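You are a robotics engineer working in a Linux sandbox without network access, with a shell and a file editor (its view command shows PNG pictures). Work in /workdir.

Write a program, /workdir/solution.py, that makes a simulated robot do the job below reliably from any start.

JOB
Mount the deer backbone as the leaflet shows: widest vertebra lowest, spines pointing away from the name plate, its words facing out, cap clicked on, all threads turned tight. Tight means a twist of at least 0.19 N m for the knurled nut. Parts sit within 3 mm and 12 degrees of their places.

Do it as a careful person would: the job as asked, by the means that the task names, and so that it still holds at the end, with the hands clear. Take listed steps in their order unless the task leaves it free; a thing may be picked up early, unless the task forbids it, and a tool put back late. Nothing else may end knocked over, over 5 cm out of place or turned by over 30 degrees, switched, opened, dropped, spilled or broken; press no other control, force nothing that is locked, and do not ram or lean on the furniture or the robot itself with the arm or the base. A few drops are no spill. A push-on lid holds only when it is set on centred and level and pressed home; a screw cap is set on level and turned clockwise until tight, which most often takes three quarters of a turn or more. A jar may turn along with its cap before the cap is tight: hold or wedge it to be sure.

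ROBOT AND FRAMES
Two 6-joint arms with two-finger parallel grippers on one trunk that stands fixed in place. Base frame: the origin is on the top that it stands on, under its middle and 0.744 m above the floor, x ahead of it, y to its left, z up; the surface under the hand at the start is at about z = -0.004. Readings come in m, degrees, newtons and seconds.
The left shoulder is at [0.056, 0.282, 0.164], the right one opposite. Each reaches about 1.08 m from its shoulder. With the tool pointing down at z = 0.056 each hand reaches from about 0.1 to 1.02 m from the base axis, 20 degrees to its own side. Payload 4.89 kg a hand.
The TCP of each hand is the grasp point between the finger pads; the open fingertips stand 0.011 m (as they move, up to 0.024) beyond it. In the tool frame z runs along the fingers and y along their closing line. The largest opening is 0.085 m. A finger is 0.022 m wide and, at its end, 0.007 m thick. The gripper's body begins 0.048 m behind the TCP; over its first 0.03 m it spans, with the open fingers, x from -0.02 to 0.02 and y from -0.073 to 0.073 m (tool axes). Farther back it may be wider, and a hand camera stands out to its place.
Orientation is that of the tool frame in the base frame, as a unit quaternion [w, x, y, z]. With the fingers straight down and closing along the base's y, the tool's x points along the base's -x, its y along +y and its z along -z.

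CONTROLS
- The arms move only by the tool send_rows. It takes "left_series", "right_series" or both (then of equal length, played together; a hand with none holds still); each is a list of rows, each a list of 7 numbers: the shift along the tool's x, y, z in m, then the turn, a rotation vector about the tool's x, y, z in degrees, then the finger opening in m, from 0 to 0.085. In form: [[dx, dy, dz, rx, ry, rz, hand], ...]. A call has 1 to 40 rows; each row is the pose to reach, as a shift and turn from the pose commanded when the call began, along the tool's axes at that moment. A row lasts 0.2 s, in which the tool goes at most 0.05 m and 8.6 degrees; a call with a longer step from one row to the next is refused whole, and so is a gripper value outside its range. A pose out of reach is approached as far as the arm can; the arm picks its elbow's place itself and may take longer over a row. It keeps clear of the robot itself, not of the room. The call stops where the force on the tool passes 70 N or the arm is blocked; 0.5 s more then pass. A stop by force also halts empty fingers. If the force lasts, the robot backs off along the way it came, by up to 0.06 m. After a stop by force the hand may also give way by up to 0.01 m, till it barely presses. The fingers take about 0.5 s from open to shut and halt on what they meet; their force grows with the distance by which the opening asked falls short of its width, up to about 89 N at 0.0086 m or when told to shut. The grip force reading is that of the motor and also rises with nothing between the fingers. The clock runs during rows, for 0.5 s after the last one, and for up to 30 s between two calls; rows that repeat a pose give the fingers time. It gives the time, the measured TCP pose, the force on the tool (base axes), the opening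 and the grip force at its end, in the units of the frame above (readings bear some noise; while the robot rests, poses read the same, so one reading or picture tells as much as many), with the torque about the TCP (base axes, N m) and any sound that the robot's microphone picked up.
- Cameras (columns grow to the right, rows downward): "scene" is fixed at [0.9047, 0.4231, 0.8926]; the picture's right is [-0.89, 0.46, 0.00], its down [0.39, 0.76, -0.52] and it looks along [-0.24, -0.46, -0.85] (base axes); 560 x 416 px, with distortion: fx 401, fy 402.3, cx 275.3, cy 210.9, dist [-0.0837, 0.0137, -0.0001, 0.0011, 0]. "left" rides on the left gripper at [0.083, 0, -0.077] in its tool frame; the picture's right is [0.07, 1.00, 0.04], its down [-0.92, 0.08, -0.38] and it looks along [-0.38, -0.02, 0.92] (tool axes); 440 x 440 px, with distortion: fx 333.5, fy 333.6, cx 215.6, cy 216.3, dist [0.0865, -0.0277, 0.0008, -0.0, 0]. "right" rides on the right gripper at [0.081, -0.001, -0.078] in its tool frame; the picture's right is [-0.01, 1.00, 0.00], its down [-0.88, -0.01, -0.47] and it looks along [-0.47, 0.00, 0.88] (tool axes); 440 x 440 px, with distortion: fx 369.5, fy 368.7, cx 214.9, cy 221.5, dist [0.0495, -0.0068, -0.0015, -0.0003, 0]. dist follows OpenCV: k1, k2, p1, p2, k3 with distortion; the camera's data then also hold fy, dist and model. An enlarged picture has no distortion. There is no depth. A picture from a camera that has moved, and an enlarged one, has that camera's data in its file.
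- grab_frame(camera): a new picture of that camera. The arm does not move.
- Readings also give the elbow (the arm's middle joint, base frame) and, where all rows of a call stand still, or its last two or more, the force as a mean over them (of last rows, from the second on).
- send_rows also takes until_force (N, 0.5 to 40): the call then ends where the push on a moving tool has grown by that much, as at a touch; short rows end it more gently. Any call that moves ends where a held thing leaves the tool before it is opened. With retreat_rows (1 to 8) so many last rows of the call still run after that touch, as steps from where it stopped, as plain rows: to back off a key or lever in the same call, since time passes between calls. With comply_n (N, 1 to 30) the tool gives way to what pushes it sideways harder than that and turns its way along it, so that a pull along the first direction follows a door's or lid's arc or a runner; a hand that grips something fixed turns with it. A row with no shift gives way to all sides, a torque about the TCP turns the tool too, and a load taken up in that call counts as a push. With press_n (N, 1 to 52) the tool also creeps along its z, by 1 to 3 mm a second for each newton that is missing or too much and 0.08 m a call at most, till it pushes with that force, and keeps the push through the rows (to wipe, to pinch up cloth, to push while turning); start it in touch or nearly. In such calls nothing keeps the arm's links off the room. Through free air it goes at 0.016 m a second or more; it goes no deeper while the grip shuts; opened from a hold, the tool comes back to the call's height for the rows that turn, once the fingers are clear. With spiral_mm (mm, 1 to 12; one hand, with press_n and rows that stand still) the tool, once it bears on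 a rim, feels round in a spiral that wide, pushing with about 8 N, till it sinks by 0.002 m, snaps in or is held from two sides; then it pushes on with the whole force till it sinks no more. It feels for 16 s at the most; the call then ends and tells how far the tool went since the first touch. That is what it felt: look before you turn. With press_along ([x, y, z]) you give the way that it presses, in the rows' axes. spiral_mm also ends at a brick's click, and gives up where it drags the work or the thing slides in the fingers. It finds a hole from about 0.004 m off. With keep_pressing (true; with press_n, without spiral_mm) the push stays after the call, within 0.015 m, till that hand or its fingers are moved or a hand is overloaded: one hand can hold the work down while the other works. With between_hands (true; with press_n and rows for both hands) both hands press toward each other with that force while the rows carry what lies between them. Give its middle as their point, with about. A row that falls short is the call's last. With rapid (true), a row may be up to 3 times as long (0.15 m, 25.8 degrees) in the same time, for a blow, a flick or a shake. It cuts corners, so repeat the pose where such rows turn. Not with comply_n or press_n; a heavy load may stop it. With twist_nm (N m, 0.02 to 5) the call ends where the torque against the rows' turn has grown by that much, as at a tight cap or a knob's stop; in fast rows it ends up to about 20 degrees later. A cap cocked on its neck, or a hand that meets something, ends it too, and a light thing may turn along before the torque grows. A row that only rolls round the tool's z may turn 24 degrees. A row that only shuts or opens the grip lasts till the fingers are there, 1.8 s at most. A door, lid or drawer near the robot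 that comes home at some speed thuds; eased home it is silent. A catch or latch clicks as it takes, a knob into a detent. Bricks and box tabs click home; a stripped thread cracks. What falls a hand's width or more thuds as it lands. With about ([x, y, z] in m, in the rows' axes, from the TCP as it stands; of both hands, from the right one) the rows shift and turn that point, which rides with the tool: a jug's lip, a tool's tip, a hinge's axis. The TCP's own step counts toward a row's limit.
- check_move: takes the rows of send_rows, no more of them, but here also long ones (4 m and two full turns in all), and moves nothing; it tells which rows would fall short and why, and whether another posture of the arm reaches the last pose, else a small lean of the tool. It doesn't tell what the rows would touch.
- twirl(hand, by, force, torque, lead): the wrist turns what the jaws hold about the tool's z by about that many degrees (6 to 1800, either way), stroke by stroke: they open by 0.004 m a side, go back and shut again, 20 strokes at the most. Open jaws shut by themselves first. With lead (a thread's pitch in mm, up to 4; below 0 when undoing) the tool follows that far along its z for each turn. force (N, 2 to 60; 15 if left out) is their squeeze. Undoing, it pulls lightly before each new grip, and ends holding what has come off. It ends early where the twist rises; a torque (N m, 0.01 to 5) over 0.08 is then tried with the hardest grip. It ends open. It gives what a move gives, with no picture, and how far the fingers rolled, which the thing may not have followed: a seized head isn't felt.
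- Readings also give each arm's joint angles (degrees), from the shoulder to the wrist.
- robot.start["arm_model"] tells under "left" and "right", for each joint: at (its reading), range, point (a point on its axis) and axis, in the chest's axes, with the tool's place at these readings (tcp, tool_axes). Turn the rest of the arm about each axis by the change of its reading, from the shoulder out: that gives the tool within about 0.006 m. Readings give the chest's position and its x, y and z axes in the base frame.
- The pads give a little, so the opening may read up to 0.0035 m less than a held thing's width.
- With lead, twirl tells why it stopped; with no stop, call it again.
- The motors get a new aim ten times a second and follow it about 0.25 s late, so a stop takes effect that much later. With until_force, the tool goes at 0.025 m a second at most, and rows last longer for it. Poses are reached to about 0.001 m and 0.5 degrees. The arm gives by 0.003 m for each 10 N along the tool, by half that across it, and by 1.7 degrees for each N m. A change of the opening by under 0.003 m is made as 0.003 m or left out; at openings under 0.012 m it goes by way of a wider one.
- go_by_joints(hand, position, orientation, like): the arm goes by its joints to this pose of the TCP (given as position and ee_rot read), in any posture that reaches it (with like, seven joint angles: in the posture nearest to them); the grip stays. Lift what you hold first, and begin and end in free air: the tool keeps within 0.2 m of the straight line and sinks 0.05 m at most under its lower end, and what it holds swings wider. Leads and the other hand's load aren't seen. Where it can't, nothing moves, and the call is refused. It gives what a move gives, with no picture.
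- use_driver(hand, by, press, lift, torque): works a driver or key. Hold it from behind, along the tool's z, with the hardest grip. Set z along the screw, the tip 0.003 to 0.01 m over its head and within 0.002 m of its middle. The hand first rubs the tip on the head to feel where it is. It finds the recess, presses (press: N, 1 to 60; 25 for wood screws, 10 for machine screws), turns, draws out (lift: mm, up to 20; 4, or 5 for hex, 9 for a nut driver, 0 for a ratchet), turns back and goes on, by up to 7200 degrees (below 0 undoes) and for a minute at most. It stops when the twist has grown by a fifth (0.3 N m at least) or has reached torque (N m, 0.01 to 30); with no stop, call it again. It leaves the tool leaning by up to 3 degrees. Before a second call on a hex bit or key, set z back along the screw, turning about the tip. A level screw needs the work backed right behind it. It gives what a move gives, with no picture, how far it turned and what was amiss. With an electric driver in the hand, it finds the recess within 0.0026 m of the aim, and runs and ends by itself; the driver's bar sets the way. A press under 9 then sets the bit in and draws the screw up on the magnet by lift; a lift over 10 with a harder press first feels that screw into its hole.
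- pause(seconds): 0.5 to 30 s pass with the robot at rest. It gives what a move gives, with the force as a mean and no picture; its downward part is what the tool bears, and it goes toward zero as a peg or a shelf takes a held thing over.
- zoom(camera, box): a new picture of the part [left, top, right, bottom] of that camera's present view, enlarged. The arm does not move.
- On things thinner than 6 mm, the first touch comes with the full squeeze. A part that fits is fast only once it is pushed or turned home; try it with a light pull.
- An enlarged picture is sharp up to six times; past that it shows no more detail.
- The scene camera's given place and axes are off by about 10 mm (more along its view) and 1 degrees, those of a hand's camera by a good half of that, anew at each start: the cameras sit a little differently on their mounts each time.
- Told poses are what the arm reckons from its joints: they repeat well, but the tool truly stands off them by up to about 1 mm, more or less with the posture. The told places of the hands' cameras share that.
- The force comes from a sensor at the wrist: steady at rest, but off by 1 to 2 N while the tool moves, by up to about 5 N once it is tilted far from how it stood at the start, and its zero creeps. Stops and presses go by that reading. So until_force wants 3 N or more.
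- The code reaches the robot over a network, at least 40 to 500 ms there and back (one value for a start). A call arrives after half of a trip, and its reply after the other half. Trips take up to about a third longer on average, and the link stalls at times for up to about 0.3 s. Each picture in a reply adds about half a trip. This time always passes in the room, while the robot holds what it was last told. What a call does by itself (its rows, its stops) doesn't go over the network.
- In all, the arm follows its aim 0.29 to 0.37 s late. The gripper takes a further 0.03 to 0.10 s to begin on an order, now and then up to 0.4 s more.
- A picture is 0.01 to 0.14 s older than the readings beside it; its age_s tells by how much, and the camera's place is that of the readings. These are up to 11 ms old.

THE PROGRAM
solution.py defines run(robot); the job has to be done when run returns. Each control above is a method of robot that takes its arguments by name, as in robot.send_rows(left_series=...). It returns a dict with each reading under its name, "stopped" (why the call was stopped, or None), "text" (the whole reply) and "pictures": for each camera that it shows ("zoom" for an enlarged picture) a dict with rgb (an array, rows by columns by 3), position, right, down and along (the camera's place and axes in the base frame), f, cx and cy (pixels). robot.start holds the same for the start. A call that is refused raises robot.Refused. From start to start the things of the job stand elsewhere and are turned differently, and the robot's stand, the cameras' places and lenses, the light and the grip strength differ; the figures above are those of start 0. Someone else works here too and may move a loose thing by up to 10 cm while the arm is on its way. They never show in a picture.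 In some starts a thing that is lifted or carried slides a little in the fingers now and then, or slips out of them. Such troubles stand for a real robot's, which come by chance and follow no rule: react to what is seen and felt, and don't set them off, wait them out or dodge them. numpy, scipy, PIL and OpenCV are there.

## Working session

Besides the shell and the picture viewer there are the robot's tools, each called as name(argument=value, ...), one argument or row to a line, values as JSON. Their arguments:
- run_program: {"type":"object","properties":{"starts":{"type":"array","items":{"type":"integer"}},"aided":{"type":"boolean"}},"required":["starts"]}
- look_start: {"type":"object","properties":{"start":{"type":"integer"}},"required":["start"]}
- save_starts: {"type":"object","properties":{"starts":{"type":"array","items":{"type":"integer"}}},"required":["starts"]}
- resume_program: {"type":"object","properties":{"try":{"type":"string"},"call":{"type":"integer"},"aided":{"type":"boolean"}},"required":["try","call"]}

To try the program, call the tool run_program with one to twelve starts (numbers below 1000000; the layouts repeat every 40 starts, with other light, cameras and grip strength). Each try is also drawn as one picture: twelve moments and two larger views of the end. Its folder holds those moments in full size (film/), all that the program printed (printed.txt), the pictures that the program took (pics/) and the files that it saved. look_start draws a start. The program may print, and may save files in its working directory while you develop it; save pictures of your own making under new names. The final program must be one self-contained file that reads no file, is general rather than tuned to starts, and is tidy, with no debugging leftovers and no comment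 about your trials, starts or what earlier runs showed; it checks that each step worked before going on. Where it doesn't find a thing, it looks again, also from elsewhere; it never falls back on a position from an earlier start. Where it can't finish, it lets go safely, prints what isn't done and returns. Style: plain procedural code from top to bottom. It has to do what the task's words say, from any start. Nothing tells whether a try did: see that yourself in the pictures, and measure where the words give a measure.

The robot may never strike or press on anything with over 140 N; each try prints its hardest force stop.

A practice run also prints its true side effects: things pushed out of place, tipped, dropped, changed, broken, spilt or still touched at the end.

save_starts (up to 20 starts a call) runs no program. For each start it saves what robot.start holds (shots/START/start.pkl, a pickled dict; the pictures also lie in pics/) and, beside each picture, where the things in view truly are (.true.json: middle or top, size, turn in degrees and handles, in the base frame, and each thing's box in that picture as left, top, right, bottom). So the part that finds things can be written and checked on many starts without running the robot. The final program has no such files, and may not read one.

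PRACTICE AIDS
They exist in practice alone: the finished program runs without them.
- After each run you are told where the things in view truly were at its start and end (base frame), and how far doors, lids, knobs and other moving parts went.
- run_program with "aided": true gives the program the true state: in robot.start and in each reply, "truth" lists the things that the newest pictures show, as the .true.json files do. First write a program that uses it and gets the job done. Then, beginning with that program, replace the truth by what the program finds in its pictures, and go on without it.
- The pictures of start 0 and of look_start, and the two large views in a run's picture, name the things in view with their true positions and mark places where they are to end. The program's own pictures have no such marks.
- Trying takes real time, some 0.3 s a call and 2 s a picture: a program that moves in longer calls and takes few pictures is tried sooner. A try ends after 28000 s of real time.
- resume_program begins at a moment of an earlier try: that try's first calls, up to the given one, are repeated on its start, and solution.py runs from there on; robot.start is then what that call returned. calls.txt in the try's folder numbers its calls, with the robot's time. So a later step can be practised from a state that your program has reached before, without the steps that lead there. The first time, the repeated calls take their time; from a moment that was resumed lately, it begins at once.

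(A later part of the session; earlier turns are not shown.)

```bash
cd /workdir && grep -n "c52[0-9] \|c51[5-9] " runs/034_start165/log.txt | cut -c1-200; cat src/c_arm.py src/d_look.py
```

```text
1105:  900.4 c515       recognise [stand] view180 [219.3001, 219.0569]
1106:  900.4 c515         = recognise [[0.6039 stand3 <533.5 -33.7 2.4 y-90.5 l0.0>]] cpu 0.7
1107:  900.4 c515       = scan None cpu 2.3
1108:  900.4 c515     = search [view179] cpu 2.9
1109:  900.4 c515   search cap
1110:  900.4 c515     = search [] cpu 0.0
1111:  900.4 c515   make_plan cap
1112:  900.4 c515     = make_plan {cost=8.9666 hand=right grasp={pose=<0.0 22.0 11.8 y90.0 l110.0> width=0.0139 gap=0.0269 cost=2.9000 final=True} spin=200} cpu 0.6
1113:  900.4 c515   leaflet_refuge {cost=8.9666 hand=right grasp={pose=<0.0 22.0 11.8 y90.0 l110.0> width=0.0139 gap=0.0269 cost=2.9000 final=True} spin=200}
1114:  900.4 c515     = leaflet_refuge <319.9 119.3 -6.7 y74.5 l0.0> cpu 2.8
1115:  900.4 c515   move_leaflet <319.9 119.3 -6.7 y74.5 l0.0>
1116:  912.3 c516     . l 11  <177.6 114.5 663.6 y135.0 l179.8> g85.0/85.3 G 0.1 F [0.2, 0.2, -0.4] Q -0.02    
1117:  917.7 c517     . r 23  <128.4 47.0 297.8 y-105.5 l150.4> g40.0/40.0 G 0.0 F [0.4, 2.0, 0.9] Q -0.2    
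1118:  920.6 c518     . r 11 {'until_force': 4} <153.3 41.0 253.9 y-105.5 l149.9> g40.0/40.0 G 0.0 F [0.3, 2.4, 0.7] Q -0.21    
1119:  922.0 c519     . r 1  <153.1 41.3 254.1 y-105.4 l150.0> g0.0/2.8 G 77.8 F [-2.1, 2.9, 2.6] Q -0.38    
1120:  925.1 c520     . r 12  <176.3 158.7 253.9 y-105.6 l149.9> g0.0/2.8 G 77.6 F [-1.7, -0.2, 6.9] Q -0.39    
1121:  926.3 c521     . r 1  <176.7 158.3 251.8 y-105.7 l149.8> g40.0/40.0 G 0.0 F [0.3, 2.4, 0.9] Q -0.19    
1122:  927.6 c522     . r 3  <153.3 164.9 295.0 y-105.7 l149.8> g40.0/40.0 G 0.0 F [0.2, 2.5, 0.3] Q -0.2    
1123:  927.6 c522     measure_leaflet
1124:  961.8 c523       . r 17  <362.4 -284.5 383.3 y174.2 l179.8> g85.0/84.9 G 0.1 F [-0.5, 0.2, 0.7] Q 0.0    
1125:  963.9 c524       . l 5  <297.0 191.7 664.0 y159.8 l179.7> g85.0/85.3 G 0.0 F [0.0, 0.2, 0.0] Q -0.03    
1126:  967.6 c525       . r 15  <236.7 -91.0 483.2 y-95.5 l173.1> g85.0/84.9 G 0.1 F [0.4, 0.7, 0.9] Q -0.02    
1127:  969.7 c527       . r 4  <177.4 -112.8 384.2 y-94.7 l179.8> g85.0/84.9 G 0.0 F [-0.2, 0.4, 1.0] Q -0.01    
1128:  973.5 c528       . l 15  <326.5 201.0 493.4 y-95.7 l172.9> g85.0/85.3 G 0.1 F [0.3, 0.0, 0.3] Q -0.05    
1129:  973.5 c529       find_leaflet [view181 view182] <319.5 120.1 -6.7 y74.4 l0.0>
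1130:  973.5 c529         = find_leaflet <320.1 119.1 -6.7 y73.8 l0.0> cpu 0.5
1131:  973.5 c529       = measure_leaflet None cpu 622.8
1132:  973.5 c529     = move_leaflet None cpu 625.5
1133:  973.5 c529   = try_mounting None cpu 631.9
1134:  973.5 c529 try_mounting cap
1135:  973.5 c529   search stand
1136:  973.5 c529     = search [] cpu 0.0
1137:  973.5 c529   search cap
1138:  973.5 c529     = search [] cpu 0.0
1139:  973.5 c529   make_plan cap
1140:  973.5 c529     = make_plan {cost=5.9666 hand=right grasp={pose=<0.0 22.0 11.8 y90.0 l110.0> width=0.0139 gap=0.0269 cost=2.9000 final=True} spin=200} cpu 0.6
1141:  973.5 c529   look_closely right cap 9.4468
# ---------------------------------------------------------------- the arms' shape

UPPER_ARM, FOREARM, WRIST_LINK, WRIST_OFFSET, TOOL_LENGTH = 0.425, 0.392, 0.1, 0.134, 0.242
LINK_RADII = np.array([0.062, 0.056, 0.056, 0.057, 0.046, 0.046, 0.043])
ROLL_LIMIT = 171.0
WIDE_OPEN = 0.085
PALM = 0.048  # behind the TCP
GIVE = 0.5 * MM  # per newton
WAITING_PLACES = list(itertools.product((0, 25, -20, 50, -45, 75), (0.5, 0.22)))  # swing and height


def fingertip(gap):
    """How far the fingertips stand beyond the TCP at this opening."""
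    return np.sqrt(0.057 ** 2 - (gap / 2 - 0.006) ** 2) - 0.033


def wrist_axes(hand, position, pointing):
    """The arm's outward direction, its pitch axis and the direction of its last link."""
    reach = position - TOOL_LENGTH * pointing - state['shoulder'][hand]
    swing = np.arctan2(reach[1], reach[0]) + SIDE[hand] * np.arcsin(min(1, WRIST_OFFSET / np.hypot(*reach[:2])))
    outward = np.array([np.cos(swing), np.sin(swing), 0])
    pitch = np.array([-outward[1], outward[0], 0])
    return outward, pitch, unit(cross(pointing, pitch))


def wrist_roll(hand, pose):
    link = wrist_axes(hand, pose[:3, 3], pose[:3, 2])[2]
    return np.degrees(np.arctan2(link @ pose[:3, 1], -link @ pose[:3, 0]))


def rolled_pose(hand, position, pointing, roll):
    link = wrist_axes(hand, position, pointing)[2]
    return frame(np.column_stack([-link, cross(link, pointing), pointing]), position) @ turn(EZ, roll)


def arm_links(hand, pose, strict=True):
    """The ends of the arm's links at this tool pose; None where the posture is out of reach or awkward."""
    position, pointing = pose[:3, 3], pose[:3, 2]
    outward, pitch, link = wrist_axes(hand, position, pointing)
    base, inward = state['shoulder'][hand], -SIDE[hand] * pitch
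    wrist = position - TOOL_LENGTH * pointing
    knuckle = wrist - WRIST_LINK * link
    out, up = (knuckle - base) @ outward, knuckle[2] - base[2]
    span = np.hypot(out, up)
    rise = np.arctan2(up, out) + np.arccos(min(1, (UPPER_ARM ** 2 + span ** 2 - FOREARM ** 2) / (2 * UPPER_ARM * span)))
    elbow = base + UPPER_ARM * (np.cos(rise) * outward + np.sin(rise) * EZ)
    forearm_end = knuckle - WRIST_OFFSET * inward
    fore = forearm_end - elbow
    bend = wrap(heading((link @ outward, link[2])) - heading((fore @ outward, fore[2])))
    if strict and (not 0.17 < span < 0.8 or abs(pointing @ pitch) > 0.93 or not -125 < bend < 165
                   or (wrist - base) @ outward < 0.2 or abs(wrist_roll(hand, pose)) > ROLL_LIMIT):
        return None
    return np.array([[base, base + 0.14 * inward], [base + 0.138 * inward, elbow + 0.138 * inward],
                     [elbow, elbow + 0.14 * inward], [elbow, forearm_end], [forearm_end, knuckle],
                     [knuckle - 0.02 * link, wrist], [wrist - 0.02 * pointing, position - 0.125 * pointing]])


def hand_boxes(gap):
    """The gripper as boxes in the tool frame: low corner and high corner."""
    tip, half = fingertip(gap), gap / 2
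    finger = np.array([[[-0.011, half, tip - 0.02], [0.011, half + 0.0075, tip]],
                       [[-0.011, half, tip - 0.04], [0.011, half + 0.015, tip - 0.018]],
                       [[-0.02, half, tip - 0.07], [0.02, half + 0.034, tip - 0.035]],
                       [[-0.02, half, -0.085], [0.02, max(0.066, half + 0.032), tip - 0.055]]])
    mirrored = finger.copy()
    mirrored[:, :, 1] = -finger[:, ::-1, 1]
    body = [[[-0.02, -0.04, -0.09], [0.02, 0.04, -PALM]], [[-0.062, -0.03, -0.135], [0.04, 0.03, -0.078]],
            [[0.04, -0.02, -0.125], [0.112, 0.02, -0.066]]]
    return np.concatenate([finger, mirrored, body])


def box_corners(boxes):
    return np.array([[box[i, 0], box[j, 1], box[k, 2]] for box in boxes for i in (0, 1) for j in (0, 1) for k in (0, 1)])


def box_distance(points, boxes):
    outside = np.maximum(np.maximum(boxes[:, None, 0] - points, points - boxes[:, None, 1]), 0)
    return np.sqrt((outside ** 2).sum(-1))


def link_distance(points, links):
    start, along = links[:, None, 0], links[:, None, 1] - links[:, None, 0]
    share = np.clip(((points - start) * along).sum(-1) / (along ** 2).sum(-1), 0, 1)
    return np.sqrt(((points - start - share[..., None] * along) ** 2).sum(-1))


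def elbow_distance(points, links):
    """How far points are from the drum that houses the elbow."""
    offsets = points - links[1, 1]
    aside = np.abs(offsets @ unit(links[0, 1] - links[0, 0]))
    radial = np.sqrt(np.abs((offsets ** 2).sum(-1) - aside ** 2))
    return np.hypot(np.maximum(radial - 0.08, 0), np.maximum(aside - 0.078, 0))


def link_cloud(hand, pose):
    return np.vstack([balls(line(a, b, 0.02), radius) for (a, b), radius in zip(arm_links(hand, pose, False), LINK_RADII)])


def arm_cloud(hand, pose):
    return np.vstack([link_cloud(hand, pose), balls(carry(pose, box_corners(hand_boxes(WIDE_OPEN))), 0.012)])


def obstacles(*but):
    """A cloud of the things, but for those named, and of the robot's mast and the feet of its arms.

    A stand that has to be found anew still counts where it was last seen.
    """
    clouds = [balls(line([0, 0, 0], [0, 0, 0.06], 0.03), 0.056), balls(line([-0.005, 0, 0.1], [-0.165, 0, 0.8], 0.02), 0.025)]
    for shoulder in state['shoulder'].values():
        foot = shoulder * [1, 1, 0]
        clouds += [balls(line(foot, shoulder, 0.03), 0.075), balls(foot + rectangle(0.13, 0.13, 0), 0.022)]
    stand, places = things['stand'], [(thing, thing['pose']) for thing in placed(*but)]
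    if stand['pose'] is None and 'last' in stand and 'stand' not in but:
        places += [(stand, stand['last'])] + riders(stand['last'])
    return np.vstack(clouds + [cloud_of(thing, pose) for thing, pose in places])


def clearance(hand, pose, gap, cloud, load=None):
    """Free room round the fingers at this pose. The bulkier parts of the robot count as nearer than they are.

    The upper arm counts only where it all but touches a thing, since the leaflet may stand right before a shoulder.
    """
    links = arm_links(hand, pose)
    if links is None:
        return -1.0
    points, radii = cloud[:, :3], cloud[:, 3]
    high = points[:, 2] + radii > min(0.08, links[2:, :, 2].min() - 0.09)
    rooms = link_distance(points[high], links) - LINK_RADII[:, None]
    rooms[2] = np.minimum(rooms[2], elbow_distance(points[high], links))
    rooms -= radii[high] + 0.008
    graze = rooms[:2, (radii[high] == 0) | (points[high, 2] > 0.3)].min(initial=1)
    boxes = hand_boxes(gap)
    margins = np.array([0, 0, 0.002, 0.004] * 2 + [0.004] * 3)
    corners = carry(pose, box_corners(boxes[margins > 0]))
    room = min(rooms[2:].min(initial=1), graze if graze < 0 else 1,
               (link_distance(corners, links[:4]) - LINK_RADII[:4, None]).min() - 0.01,
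               corners[:, 2].min() - state['board_z'] - 0.005,
               (links[3:, :, 2] - LINK_RADII[3:, None]).min() - state['board_z'] - 0.02)
    if load is not None:
        boxes, margins = np.concatenate([boxes, [load]]), np.r_[margins, 0]
    local = carry(inverse(pose), points)
    near = (np.abs(local - [0.025, 0, -0.04]) - radii[:, None]).max(1) < 0.13
    return min(room, (box_distance(local[near], boxes) - margins[:, None] - radii[near]).min(initial=1))


# ---------------------------------------------------------------- moving

def call(name, **arguments):
    try:
        reply = getattr(state['robot'], name)(**arguments)
    except state['robot'].Refused as refusal:
        raise Trouble(f'the robot refused a call: {refusal}')
    state['read'].update({key: value for key, value in reply.items() if key.startswith(HANDS)})
    state['heard'] += str(reply.get('heard') or '')
    return reply


def tool(hand):
    w, x, y, z = state['read'][hand + '_ee_rot']
    return frame(Rotation.from_quat([x, y, z, w]).as_matrix(), state['read'][hand + '_position'])


def opening(hand):
    return state['read'][hand + '_finger_gap']


def force(hand):
    return np.array(state['read'][hand + '_wrist_force'])


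def between(hand, a, b, step=0.045, angle=7.5):
    """Poses from a to b: straight in position, and with the wrist never rolled past its limit."""
    rolls = wrist_roll(hand, a), wrist_roll(hand, b)
    count = int(np.ceil(max(apart(a, b)[0] / step, apart(a, b)[1] / angle, 1)))
    for _ in range(6):
        poses = [rolled_pose(hand, a[:3, 3] * (1 - s) + b[:3, 3] * s, unit(a[:3, 2] * (1 - s) + b[:3, 2] * s),
                             rolls[0] * (1 - s) + rolls[1] * s) for s in np.arange(count + 1) / count]
        cosine = min((np.sum(p[:3, :3] * q[:3, :3]) - 1) / 2 for p, q in zip(poses, poses[1:]))
        sharpest = np.degrees(np.arccos(np.clip(cosine, -1, 1)))
        if sharpest < angle + 0.8:
            return poses[1:]
        count = min(int(np.ceil(count * sharpest / angle)), 120)
    return None


def play(hand, poses, **options):
    """Send the tool through these poses, one row each. Ends at the first stop."""
    while True:
        back = inverse(state['aim'][hand])
        rows = []
        for pose in poses[:40]:
            rotation = turn_vector(back @ pose)
            if rows and np.linalg.norm(rotation) > 165:
                break
            rows.append([*map(float, (back @ pose)[:3, 3]), *map(float, rotation), float(state['gap'][hand])])
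        reply = call('send_rows', **{hand + '_series': rows}, **options)
        goal, poses = poses[len(rows) - 1], poses[len(rows):]
        miss, (distance, angle) = inverse(goal) @ tool(hand), apart(goal, tool(hand))
        state['aim'][hand] = tool(hand)
        if reply['stopped']:
            return reply
        if distance > 0.008 + GIVE * np.linalg.norm(force(hand)) or angle > 5:
            raise Trouble('the arm fell short of its goal')
        state['aim'][hand] = goal @ shift(*miss[:3, 3] / 2) @ turn(turn_vector(miss), 0.5)
        if not poses:
            return reply


def slide(hand, goal, step=0.045, **options):
    """Move straight to the goal, without a search for a free way."""
    poses = between(hand, state['aim'][hand], goal, step)
    if poses is None:
        raise Trouble('the wrist cannot follow a straight move')
    return play(hand, poses, **options)


def pinpoint(hand, goal, tolerance=0.8 * MM):
    """Move straight to the goal and make up for what the arm falls short of it."""
    slide(hand, goal, 0.008)
    for _ in range(5):
        miss = goal[:3, 3] - tool(hand)[:3, 3]
        if not tolerance < np.linalg.norm(miss[:2]) < 4 * MM:
            break
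        slide(hand, shift(*0.7 * miss[:2]) @ state['aim'][hand])


def exits(hand, pose, height, thorough):
    """Ways out of a pose, each a list of stations. One of them rises to the given height."""
    roll, foot = wrist_roll(hand, pose), state['shoulder'][hand][:2]

    def raised(z, reach=0.78, pointing=pose[:3, 2], start=pose):
        outward = start[:2, 3] - foot
        place = foot + unit(outward) * min(reach, np.linalg.norm(outward))
        return rolled_pose(hand, np.r_[place, max(z, start[2, 3])], pointing, roll)

    top, back = state['board_z'] + 0.33, pose @ shift(z=-0.08)
    drawn_in = raised(top + 0.08, 0.4, -EZ)
    ways = [[], [raised(height, 1)], [raised(top)], [raised(top + 0.08, 0.72)], [raised(top, pointing=-EZ)], [drawn_in],
            [raised(top), drawn_in], [back, raised(top, start=back)], [back, raised(top, pointing=-EZ, start=back)]]
    for offset in ring(0.1, 0.06, 6) if thorough else ():
        sidestep = raised(0, pointing=-EZ, start=shift(*offset) @ pose)
        ways += [[sidestep], [sidestep, raised(top, pointing=-EZ, start=sidestep)]]
    return ways


def swept(hand, a, b):
    """Stations from a to b that lead the wrist round the shoulder instead of across it."""
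    ends = [(carry(pose, -TOOL_LENGTH * EZ) - state['shoulder'][hand]) * [1, 1, 0] for pose in (a, b)]
    swing = heading(ends[1]) - heading(ends[0])
    if abs(swing) < 35:
        return [a, b]
    pointing = unit(a[:3, 2] + b[:3, 2])
    wrist = carry(turn(EZ, swing / 2), unit(ends[0])) * np.linalg.norm(ends, axis=1).mean() + state['shoulder'][hand]
    position = np.r_[(wrist + TOOL_LENGTH * pointing)[:2], (a[2, 3] + b[2, 3]) / 2]
    midway = rolled_pose(hand, position, pointing, (wrist_roll(hand, a) + wrist_roll(hand, b)) / 2)
    return swept(hand, a, midway) + swept(hand, midway, b)[1:]


def free_ways(hand, goal, cloud, thorough=False):
    """Ways to the goal that keep clear of the cloud, the shortest first. Each is a list of poses."""
    start, load = state['aim'][hand], state['load'][hand]
    gap = max(state['gap'][hand], min(WIDE_OPEN, opening(hand)))
    ends = [clearance(hand, pose, gap, cloud, load) for pose in (start, goal)]

    def free(stations):
        for a, b in itertools.pairwise(stations):
            for pose in between(hand, a, b, 0.02, 8) or [None]:
                if pose is None or clearance(hand, pose, gap, cloud, load) < min(0.02, *(
                        room - 0.002 + (0.1 if room > -1 else 10) * np.linalg.norm(pose[:2, 3] - end[:2, 3])
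                        for room, end in zip(ends, (start, goal)))):
                    return False
        return True

    outs, ins = ([[end] + way for way in exits(hand, end, height, thorough) if free([end] + way)]
                 for end, height in ((start, goal[2, 3]), (goal, start[2, 3])))
    for out, way_in in sorted(itertools.product(outs, ins), key=lambda pair: sum(
            effort(hand, b, a) + 0.1 for a, b in itertools.pairwise(pair[0] + pair[1][::-1]))):
        crossing = swept(hand, out[-1], way_in[-1])
        if free(crossing):
            legs = [between(hand, a, b) for a, b in itertools.pairwise(out + crossing[1:-1] + way_in[::-1])]
            if all(legs):
                yield [pose for leg in legs for pose in leg]


def effort(hand, goal, start=None):
    """About how many rows it takes to get to the goal."""
    start = state['aim'][hand] if start is None else start
    distance, angle = apart(start, goal)
    return max(distance / 0.045, angle / 7.5, abs(wrist_roll(hand, goal) - wrist_roll(hand, start)) / 7.5)


def follow(hand, way):
    reply = play(hand, way + way[-1:])
    if reply['stopped']:
        raise Trouble(reply['stopped'])


def waiting_pose(hand, swing, height, roll=0.0):
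    """The arm drawn in, swung out to its own side by so many degrees, with the hand this high over the shoulder."""
    offset = carry(turn(EZ, SIDE[hand] * swing), [0.3, -SIDE[hand] * WRIST_OFFSET, height])
    return rolled_pose(hand, state['shoulder'][hand] + offset, -EZ, roll)


def waiting_places(hand, poses, cloud, least=0.03, roll=0.0):
    """Where this arm can wait, clear of the cloud, while the other takes these poses: the room left, and the pose."""
    coming = np.vstack([arm_cloud(OTHER[hand], pose) for pose in poses])
    for swing, height in WAITING_PLACES:
        place = waiting_pose(hand, swing, height, roll)
        room = cloud_distance(arm_cloud(hand, place), coming)
        if room > least and (own_room := clearance(hand, place, WIDE_OPEN, cloud)) > -4 * MM:
            yield min(room, 0.09 if own_room > 0 else least), place


def withdraw(hand, places):
    """Take the arm, past the other, to the first of these places that it can reach. Tells whether there was one."""
    for place in places:
        if effort(hand, place) < 0.5:
            return True
        for way in free_ways(hand, place, np.vstack([obstacles(), arm_cloud(OTHER[hand], tool(OTHER[hand]))])):
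            follow(hand, way)
            return True
    return False


def make_way(hand, poses, cloud):
    """Take this arm to a waiting place that leaves the other room for these poses. Tells whether there was one."""
    roll = np.clip(wrist_roll(hand, tool(hand)), -100, 100)
    places = list(waiting_places(hand, poses, cloud, roll=roll)) or list(waiting_places(hand, poses, cloud))
    return withdraw(hand, [place for _, place in sorted(places, key=lambda entry: 0.001 * effort(hand, entry[1]) - entry[0])])


def stand_back():
    """Take both arms up and away from everything, the lower one first."""
    for hand in sorted(HANDS, key=lambda hand: tool(hand)[2, 3]) * 2:
        cloud = np.vstack([arm_cloud(OTHER[hand], tool(OTHER[hand]))] + [cloud_of(thing, thing['pose']) for thing in placed()])
        places = [waiting_pose(hand, swing, height) for swing, height in WAITING_PLACES]
        rooms = [min(0.05, cloud_distance(arm_cloud(hand, place), cloud)) for place in places]
        withdraw(hand, [places[number] for number in np.argsort(np.negative(rooms), kind='stable') if rooms[number] > 0.015])
    state['clear'] = all(tool(hand)[2, 3] > state['board_z'] + 0.35 for hand in HANDS)


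def go(hand, goal, onward, cloud, may_withdraw=True):
    """Move to the goal, with the other arm clear of the way, the onward poses and the cloud. Tells whether it could."""
    other = OTHER[hand]
    _, place = max(waiting_places(other, [goal, *onward], cloud), key=lambda entry: entry[0], default=(0, None))
    if place is None:
        return False
    for way in itertools.islice(free_ways(hand, goal, obstacles()), 4):
        if make_way(other, [tool(hand), *way[::-2], *onward], cloud):
            follow(hand, way)
            return True
    way = next(free_ways(hand, goal, np.vstack([obstacles(), arm_cloud(other, place)]), True), None)
    if way and withdraw(other, [place]):
        follow(hand, way)
        return True
    return may_withdraw and make_way(hand, [tool(other), place], obstacles()) and go(hand, goal, onward, cloud, False)


def travel(hand, goals, room=0.001):
    """Go to the first of the goals that is free and can be reached. Tells whether there was one."""
    cloud = obstacles()
    free = (goal for goal in goals if clearance(hand, goal, state['gap'][hand], cloud, state['load'][hand]) > room)
    return any(go(hand, goal, [shift(z=-0.06) @ goal], cloud) for goal in itertools.islice(free, 5))


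def travel_to(hand, goal):
    if not travel(hand, [goal]):
        raise Trouble('there is no free way for the arm')


def set_gap(hand, gap):
    state['gap'][hand] = float(np.clip(gap, 0, WIDE_OPEN))
    return play(hand, [state['aim'][hand]])


def roll_by(hand, degrees, **options):
    """Roll the tool about its own axis."""
    count, aim = max(1, int(np.ceil(abs(degrees) / 24))), state['aim'][hand]
    rows = [[0, 0, 0, 0, 0, float(degrees * min(k + 1, count) / count), state['gap'][hand]] for k in range(count + 2)]
    reply = call('send_rows', **{hand + '_series': rows}, **options)
    state['aim'][hand] = aim @ turn(EZ, wrist_roll(hand, tool(hand)) - wrist_roll(hand, aim))
    return reply


# ---------------------------------------------------------------- taking pictures

def told_camera(picture):
    axes = np.column_stack([picture['right'], picture['down'], picture['along']])
    return frame(Rotation.from_matrix(axes).as_matrix(), picture['position'])


def camera(view):
    return view['told'] @ state['correction'][view['hand']]


def camera_now(hand):
    return tool(hand) @ state['mount'][hand] @ state['correction'][hand]


def project(view, points, pose=None):
    local = carry(inverse(camera(view) if pose is None else pose), points)
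    return view['centre'] + view['f'] * local[..., :2] / np.maximum(local[..., 2:], 1e-3)


def take(hand, point=None, radius=None):
    """An undistorted picture of a ball round the point, or of all that the hand's camera sees."""
    lens = state['lens'][hand]
    rows, columns = lens['rgb'].shape[:2]
    box = [0, 0, columns, rows]
    if point is not None:
        local = carry(inverse(camera_now(hand)), point)
        ray = local[:2] / local[2]
        pixel = np.array([lens['cx'], lens['cy']]) + lens['f'] * ray * (1 + lens['dist'][0] * ray @ ray)
        half = np.clip(lens['f'] * radius / local[2], rows / 12, rows / 2)
        pixel = np.clip(pixel, half, [columns - half, rows - half])
        box = [int(round(value)) for value in (*(pixel - half), *(pixel + half))]
    picture = call('zoom', camera=hand, box=box)['pictures']['zoom']
    return develop({'hand': hand, 'rgb': np.asarray(picture['rgb'], np.uint8), 'f': picture['f'],
                    'told': told_camera(picture), 'centre': np.array([picture['cx'], picture['cy']]),
                    'tool': tool(hand), 'gap': opening(hand)})


def paint(mask, view, points, value):
    """Set the mask to this value where the view shows the hull of the points."""
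    cv2.fillConvexPoly(mask, cv2.convexHull(np.clip(project(view, points), -9999, 9999).astype(np.int32)), value)


def develop(view):
    """Add the picture's tones, with its colours stressed, and the masks of what the gripper leaves open and of glare."""
    rgb = view['rgb'].astype(np.float32)
    view['tones'] = 255 * (rgb / 255) ** 0.75 @ np.float32([[0.4, 1.0, 0.4], [0.5, -1.0, 0.4], [0.3, 0, -0.8]])
    mask = np.ones(rgb.shape[:2], np.uint8)
    for box in hand_boxes(min(view['gap'], WIDE_OPEN))[[0, 1, 2, 4, 5, 6]]:
        paint(mask, view, carry(view['tool'], box_corners([box])), 0)
    view.update(open=mask > 0, glare=cv2.erode(view['rgb'].min(2), np.ones((3, 3))) > 243, cache={})
    return view


def vivid(view):
    """The view with its colours stressed still more: the black cap may be just as dark as the green board."""
    if 'vivid' not in view['cache']:
        view['cache']['vivid'] = dict(view, tones=view['tones'] * np.float32([1, 5, 2]), cache={})
    return view['cache']['vivid']


def ivory(view):
    """The view with less heed given to the edges that lie away from anything of a bone's colour."""
    if 'ivory' not in view['cache']:
        red, green, blue = cv2.GaussianBlur(view['rgb'].astype(np.float32), (0, 0), 2).transpose(2, 0, 1)
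        mask = ndimage.minimum_filter((red > 90) & (green < 1.08 * red) & (blue > 0.6 * red), 7)
        view['cache']['ivory'] = dict(view, heed=np.float32(0.5 + 0.5 * ndimage.maximum_filter(mask, 25)), cache={})
    return view['cache']['ivory']


def eye_at(point, distance, slant, azimuth):
    """The place at this distance from the point, this many degrees off straight above it."""
    return point + carry(turn(EZ, azimuth) @ turn(EY, slant), distance * EZ)


def viewpoint(hand, eye, azimuth, tilt):
    """The tool pose that puts the camera at the eye."""
    attitude = hand_down((0, 0, 0), azimuth, tilt)
    return shift(*(eye - (attitude @ state['mount'][hand] @ state['correction'][hand])[:3, 3])) @ attitude


def hidden_share(point, eye, cloud):
    """How much of what lies close round the point is hidden from the eye by the taller things of the cloud."""
    tall = cloud[cloud[:, 2] > point[2] + 0.03]
    rays = np.array([[eye, point + offset] for offset in (np.zeros(3), *ring(0.025, 0, 8))])
    return np.mean((link_distance(tall[:, :3], rays) - tall[:, 3]).min(1) < 4 * MM)


def look(hand, point, radius, distance, slants=(0, 15, 30), azimuths=range(0, 360, 20), most_hidden=1.0):
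    """Bring the camera over the point and take a picture; None if the arm cannot get there."""
    cloud = obstacles()
    for slant, tilt in itertools.product(slants, (22, 12)):
        eyes = {azimuth: eye_at(point, distance, slant, azimuth) for azimuth in azimuths}
        poses = [viewpoint(hand, eye, azimuth, tilt - slant) for azimuth, eye in eyes.items()
                 if hidden_share(point, eye, cloud) <= most_hidden]
        poses.sort(key=lambda pose: effort(hand, pose) + abs(wrist_roll(hand, pose)) / 90)
        if travel(hand, poses, 0.012):
            return take(hand, point if radius else None, radius)
    return None
```

run_program(
  starts=[161,162,163,164,166,167],
)

```text
start 161: the program ran to its end; ended at 1058 s after 583 calls; force stops 0; side effects: none; picture: runs/035_start161/film.png
truly, at the start (base frame, m): slate specimen stand middle [0.334, -0.078, 0.125], turned 73.0 degrees; loin vertebra middle [0.614, -0.31, 0.014], turned 79.0 degrees; cork disc middle [0.385, 0.223, 0.01], turned 144.0 degrees; loin vertebra middle [0.65, -0.108, 0.014], turned 11.0 degrees; cork disc middle [0.352, 0.276, 0.01], turned -67.0 degrees; loin vertebra middle [0.398, -0.226, 0.013], turned -149.0 degrees; cork disc middle [0.311, 0.327, 0.01], turned -39.0 degrees; loin vertebra middle [0.56, -0.153, 0.013], turned -75.0 degrees; cork disc middle [0.327, 0.182, 0.01], turned -41.0 degrees; loin vertebra middle [0.718, -0.236, 0.012], turned 21.0 degrees; cork disc middle [0.293, 0.237, 0.01], turned -52.0 degrees; loin vertebra middle [0.57, 0.025, 0.012], turned -74.0 degrees; name plate middle [0.439, 0.164, 0.015], turned -63.0 degrees; knurled nut middle [0.35, 0.371, 0.0], turned -17.0 degrees; acorn cap middle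 [0.256, 0.322, 0.007], turned -69.0 degrees; backbone project board middle [0.416, -0.022, -0.001], turned 124.0 degrees
truly, at the end (base frame, m): slate specimen stand middle [0.334, -0.079, 0.125], turned 73.0 degrees; loin vertebra middle [0.321, -0.075, 0.045], turned 72.0 degrees; loin vertebra middle [0.32, -0.075, 0.08], turned 74.0 degrees; cork disc middle [0.335, -0.079, 0.163], turned -126.0 degrees; loin vertebra middle [0.32, -0.073, 0.114], turned 68.0 degrees; loin vertebra middle [0.32, -0.074, 0.147], turned 71.0 degrees; loin vertebra middle [0.319, -0.073, 0.179], turned 72.0 degrees; loin vertebra middle [0.319, -0.074, 0.209], turned 72.0 degrees; name plate middle [0.375, -0.091, 0.038], turned 73.0 degrees; knurled nut middle [0.334, -0.079, 0.228], turned 65.0 degrees; acorn cap middle [0.334, -0.079, 0.251], turned 140.0 degrees
The backbone is mounted.
t 1058.2 calls 583 views 199 cpu 228

start 162: the program ran to its end; ended at 1215 s after 643 calls; force stops 0; side effects: none; picture: runs/035_start162/film.png
truly, at the start (base frame, m): slate specimen stand middle [0.505, 0.045, 0.124], turned -35.0 degrees; loin vertebra middle [0.467, -0.384, 0.014], turned -82.0 degrees; cork disc middle [0.631, 0.131, 0.01], turned -116.0 degrees; loin vertebra middle [0.581, -0.355, 0.014], turned -171.0 degrees; cork disc middle [0.643, 0.191, 0.01], turned -87.0 degrees; loin vertebra middle [0.417, -0.249, 0.013], turned -81.0 degrees; cork disc middle [0.647, 0.251, 0.01], turned 110.0 degrees; loin vertebra middle [0.595, -0.485, 0.013], turned -75.0 degrees; cork disc middle [0.568, 0.137, 0.01], turned 76.0 degrees; loin vertebra middle [0.313, -0.336, 0.012], turned 76.0 degrees; cork disc middle [0.571, 0.198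, 0.01], turned -88.0 degrees; loin vertebra middle [0.605, -0.119, 0.012], turned 69.0 degrees; name plate middle [0.637, 0.041, 0.015], turned -89.0 degrees; knurled nut middle [0.52, 0.135, 0.007], turned -5.0 degrees; acorn cap middle [0.599, 0.312, 0.007], turned -21.0 degrees; backbone project board middle [0.498, -0.074, 0.0], turned 82.0 degrees
truly, at the end (base frame, m): slate specimen stand middle [0.507, 0.045, 0.124], turned -34.0 degrees; loin vertebra middle [0.515, 0.056, 0.045], turned -36.0 degrees; cork disc middle [0.508, 0.045, 0.096], turned -115.0 degrees; loin vertebra middle [0.515, 0.057, 0.08], turned -34.0 degrees; cork disc middle [0.507, 0.044, 0.161], turned -102.0 degrees; loin vertebra middle [0.516, 0.057, 0.113], turned -34.0 degrees; cork disc middle [0.507, 0.045, 0.192], turned 75.0 degrees; loin vertebra middle [0.516, 0.057, 0.145], turned -35.0 degrees; cork disc middle [0.507, 0.045, 0.063], turned 59.0 degrees; loin vertebra middle [0.515, 0.058, 0.177], turned -34.0 degrees; cork disc middle [0.507, 0.046, 0.129], turned -94.0 degrees; loin vertebra middle [0.516, 0.058, 0.207], turned -35.0 degrees; name plate middle [0.483, 0.011, 0.037], turned -35.0 degrees; knurled nut middle [0.507, 0.045, 0.226], turned -150.0 degrees; acorn cap middle [0.507, 0.045, 0.248], turned 127.0 degrees
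Trouble: stopped in row 8 (right hand): the held thing left the tool; the commanded pose is now the measured one
The backbone is mounted.
t 1214.8 calls 643 views 205 cpu 234

start 163: the program ran to its end; ended at 1136 s after 606 calls; force stops 0; side effects: none; picture: runs/035_start163/film.png
truly, at the start (base frame, m): slate specimen stand middle [0.529, -0.02, 0.128], turned -36.0 degrees; loin vertebra middle [0.493, -0.312, 0.018], turned 99.0 degrees; cork disc middle [0.609, 0.2, 0.014], turned 89.0 degrees; loin vertebra middle [0.593, -0.22, 0.017], turned 130.0 degrees; cork disc middle [0.611, 0.264, 0.014], turned 100.0 degrees; loin vertebra middle [0.516, -0.199, 0.017], turned -12.0 degrees; cork disc middle [0.61, 0.333, 0.014], turned 69.0 degrees; loin vertebra middle [0.602, -0.336, 0.016], turned -106.0 degrees; cork disc middle [0.539, 0.2, 0.014], turned 88.0 degrees; loin vertebra middle [0.359, -0.36, 0.016], turned 34.0 degrees; cork disc middle [0.542, 0.267, 0.014], turned -100.0 degrees; loin vertebra middle [0.464, 0.196, 0.015], turned 20.0 degrees; name plate middle [0.592, 0.114, 0.019], turned -104.0 degrees; knurled nut middle [0.653, 0.407, 0.001], turned -97.0 degrees; acorn cap middle [0.458, 0.3, 0.01], turned 28.0 degrees; backbone project board middle [0.497, -0.015, 0.003], turned 89.0 degrees
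truly, at the end (base frame, m): slate specimen stand middle [0.528, -0.019, 0.128], turned -36.0 degrees; loin vertebra middle [0.536, -0.007, 0.049], turned -34.0 degrees; cork disc middle [0.528, -0.019, 0.101], turned 57.0 degrees; loin vertebra middle [0.537, -0.007, 0.084], turned -38.0 degrees; cork disc middle [0.528, -0.02, 0.166], turned 75.0 degrees; loin vertebra middle [0.536, -0.007, 0.117], turned -36.0 degrees; cork disc middle [0.528, -0.019, 0.197], turned 35.0 degrees; loin vertebra middle [0.536, -0.006, 0.15], turned -34.0 degrees; cork disc middle [0.527, -0.019, 0.067], turned 70.0 degrees; loin vertebra middle [0.537, -0.006, 0.181], turned -36.0 degrees; cork disc middle [0.528, -0.019, 0.134], turned -136.0 degrees; loin vertebra middle [0.538, -0.006, 0.212], turned -37.0 degrees; name plate middle [0.503, -0.053, 0.041], turned -36.0 degrees; knurled nut middle [0.528, -0.019, 0.231], turned -167.0 degrees; acorn cap middle [0.528, -0.019, 0.254], turned 145.0 degrees
The backbone is mounted.
t 1136.2 calls 606 views 209 cpu 264

start 164: the program ran to its end; ended at 1115 s after 610 calls; force stops 0; side effects: none; picture: runs/035_start164/film.png
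truly, at the start (base frame, m): slate specimen stand middle [0.47, -0.07, 0.123], turned 103.0 degrees; loin vertebra middle [0.54, -0.424, 0.014], turned 50.0 degrees; cork disc middle [0.576, 0.169, 0.01], turned 93.0 degrees; loin vertebra middle [0.618, -0.178, 0.014], turned 132.0 degrees; cork disc middle [0.573, 0.235, 0.01], turned 113.0 degrees; loin vertebra middle [0.367, -0.181, 0.013], turned 27.0 degrees; cork disc middle [0.57, 0.294, 0.01], turned 93.0 degrees; loin vertebra middle [0.648, -0.408, 0.009], turned 72.0 degrees; cork disc middle [0.506, 0.165, 0.01], turned 97.0 degrees; loin vertebra middle [0.448, -0.311, 0.012], turned 7.0 degrees; cork disc middle [0.505, 0.226, 0.01], turned -68.0 degrees; loin vertebra middle [0.613, 0.012, 0.012], turned 27.0 degrees; name plate middle [0.58, 0.073, 0.016], turned -87.0 degrees; knurled nut middle [0.431, 0.13, 0.006], turned -163.0 degrees; acorn cap middle [0.511, 0.336, 0.007], turned -80.0 degrees; backbone project board middle [0.48, -0.052, 0.0], turned 93.0 degrees
truly, at the end (base frame, m): slate specimen stand middle [0.471, -0.07, 0.123], turned 104.0 degrees; loin vertebra middle [0.457, -0.074, 0.045], turned 103.0 degrees; cork disc middle [0.471, -0.07, 0.096], turned 73.0 degrees; loin vertebra middle [0.457, -0.074, 0.079], turned 105.0 degrees; cork disc middle [0.471, -0.071, 0.16], turned 76.0 degrees; loin vertebra middle [0.457, -0.074, 0.112], turned 104.0 degrees; cork disc middle [0.471, -0.07, 0.191], turned 62.0 degrees; loin vertebra middle [0.456, -0.074, 0.144], turned 103.0 degrees; cork disc middle [0.471, -0.07, 0.062], turned 73.0 degrees; loin vertebra middle [0.456, -0.074, 0.175], turned 104.0 degrees; cork disc middle [0.471, -0.071, 0.128], turned -101.0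 degrees; loin vertebra middle [0.455, -0.075, 0.206], turned 104.0 degrees; name plate middle [0.512, -0.061, 0.037], turned 104.0 degrees; knurled nut middle [0.471, -0.07, 0.224], turned -24.0 degrees; acorn cap middle [0.471, -0.07, 0.247], turned 159.0 degrees
The backbone is mounted.
t 1115.3 calls 610 views 208 cpu 218

start 166: the program ran to its end; ended at 1155 s after 576 calls; force stops 0; side effects: none; picture: runs/035_start166/film.png
truly, at the start (base frame, m): slate specimen stand middle [0.398, -0.088, 0.136], turned -73.0 degrees; loin vertebra middle [0.611, -0.303, 0.023], turned -69.0 degrees; cork disc middle [0.343, 0.177, 0.019], turned -66.0 degrees; loin vertebra middle [0.631, -0.127, 0.023], turned 113.0 degrees; cork disc middle [0.302, 0.234, 0.019], turned 130.0 degrees; loin vertebra middle [0.519, -0.163, 0.022], turned 40.0 degrees; cork disc middle [0.265, 0.279, 0.019], turned -41.0 degrees; loin vertebra middle [0.46, -0.304, 0.022], turned 47.0 degrees; cork disc middle [0.29, 0.134, 0.019], turned 107.0 degrees; loin vertebra middle [0.718, -0.261, 0.021], turned 19.0 degrees; cork disc middle [0.246, 0.186, 0.019], turned 147.0 degrees; loin vertebra middle [0.49, 0.077, 0.021], turned -64.0 degrees; name plate middle [0.407, 0.104, 0.025], turned -51.0 degrees; knurled nut middle [0.246, 0.001, 0.016], turned -106.0 degrees; acorn cap middle [0.185, 0.23, 0.016], turned -162.0 degrees; backbone leaflet middle [0.16, -0.238, 0.132], turned 133.0 degrees
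truly, at the end (base frame, m): slate specimen stand middle [0.398, -0.088, 0.136], turned -73.0 degrees; loin vertebra middle [0.412, -0.083, 0.055], turned -71.0 degrees; cork disc middle [0.398, -0.088, 0.108], turned -105.0 degrees; loin vertebra middle [0.412, -0.083, 0.09], turned -72.0 degrees; cork disc middle [0.398, -0.088, 0.174], turned 109.0 degrees; loin vertebra middle [0.413, -0.083, 0.125], turned -71.0 degrees; cork disc middle [0.398, -0.087, 0.206], turned -73.0 degrees; loin vertebra middle [0.413, -0.083, 0.158], turned -72.0 degrees; cork disc middle [0.398, -0.088, 0.073], turned 91.0 degrees; loin vertebra middle [0.414, -0.082, 0.19], turned -71.0 degrees; cork disc middle [0.398, -0.088, 0.142], turned 133.0 degrees; loin vertebra middle [0.414, -0.083, 0.221], turned -74.0 degrees; name plate middle [0.358, -0.101, 0.047], turned -72.0 degrees; knurled nut middle [0.398, -0.088, 0.241], turned 38.0 degrees; acorn cap middle [0.398, -0.088, 0.264], turned -178.0 degrees; backbone leaflet middle [0.16, -0.238, 0.132], turned 133.0 degrees
The backbone is mounted.
t 1154.5 calls 576 views 197 cpu 247

start 167: the program ran to its end; ended at 1432 s after 634 calls; force stops 0; side effects: none; picture: runs/035_start167/film.png
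truly, at the start (base frame, m): slate specimen stand middle [0.386, -0.17, 0.134], turned 79.0 degrees; loin vertebra middle [0.382, -0.567, 0.023], turned 128.0 degrees; cork disc middle [0.609, 0.015, 0.019], turned 84.0 degrees; loin vertebra middle [0.619, -0.418, 0.023], turned -178.0 degrees; cork disc middle [0.614, 0.081, 0.019], turned -76.0 degrees; loin vertebra middle [0.399, -0.389, 0.022], turned 92.0 degrees; cork disc middle [0.616, 0.144, 0.019], turned 92.0 degrees; loin vertebra middle [0.586, -0.59, 0.022], turned -155.0 degrees; cork disc middle [0.546, 0.017, 0.019], turned -69.0 degrees; loin vertebra middle [0.632, -0.249, 0.021], turned -141.0 degrees; cork disc middle [0.545, 0.085, 0.019], turned -67.0 degrees; loin vertebra middle [0.354, -0.29, 0.021], turned 129.0 degrees; name plate middle [0.626, -0.065, 0.024], turned -78.0 degrees; knurled nut middle [0.632, -0.138, 0.015], turned -1.0 degrees; acorn cap middle [0.489, 0.14, 0.016], turned -67.0 degrees; backbone leaflet middle [0.188, -0.088, 0.132], turned 80.0 degrees
truly, at the end (base frame, m): slate specimen stand middle [0.388, -0.171, 0.134], turned 80.0 degrees; loin vertebra middle [0.374, -0.169, 0.054], turned 79.0 degrees; cork disc middle [0.388, -0.172, 0.106], turned 79.0 degrees; loin vertebra middle [0.374, -0.169, 0.089], turned 80.0 degrees; cork disc middle [0.388, -0.172, 0.172], turned -116.0 degrees; loin vertebra middle [0.373, -0.169, 0.123], turned 79.0 degrees; cork disc middle [0.387, -0.172, 0.203], turned 48.0 degrees; loin vertebra middle [0.372, -0.17, 0.156], turned 84.0 degrees; cork disc middle [0.388, -0.172, 0.072], turned -76.0 degrees; loin vertebra middle [0.372, -0.171, 0.187], turned 87.0 degrees; cork disc middle [0.388, -0.171, 0.139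], turned -82.0 degrees; loin vertebra middle [0.371, -0.169, 0.218], turned 79.0 degrees; name plate middle [0.429, -0.179, 0.047], turned 80.0 degrees; knurled nut middle [0.388, -0.171, 0.237], turned -154.0 degrees; acorn cap middle [0.388, -0.171, 0.26], turned 117.0 degrees; backbone leaflet middle [0.186, -0.088, 0.132], turned 80.0 degrees
Trouble: stopped in row 7 (right hand): the held thing left the tool; the commanded pose is now the measured one
The backbone is mounted.
t 1431.5 calls 634 views 201 cpu 344
```

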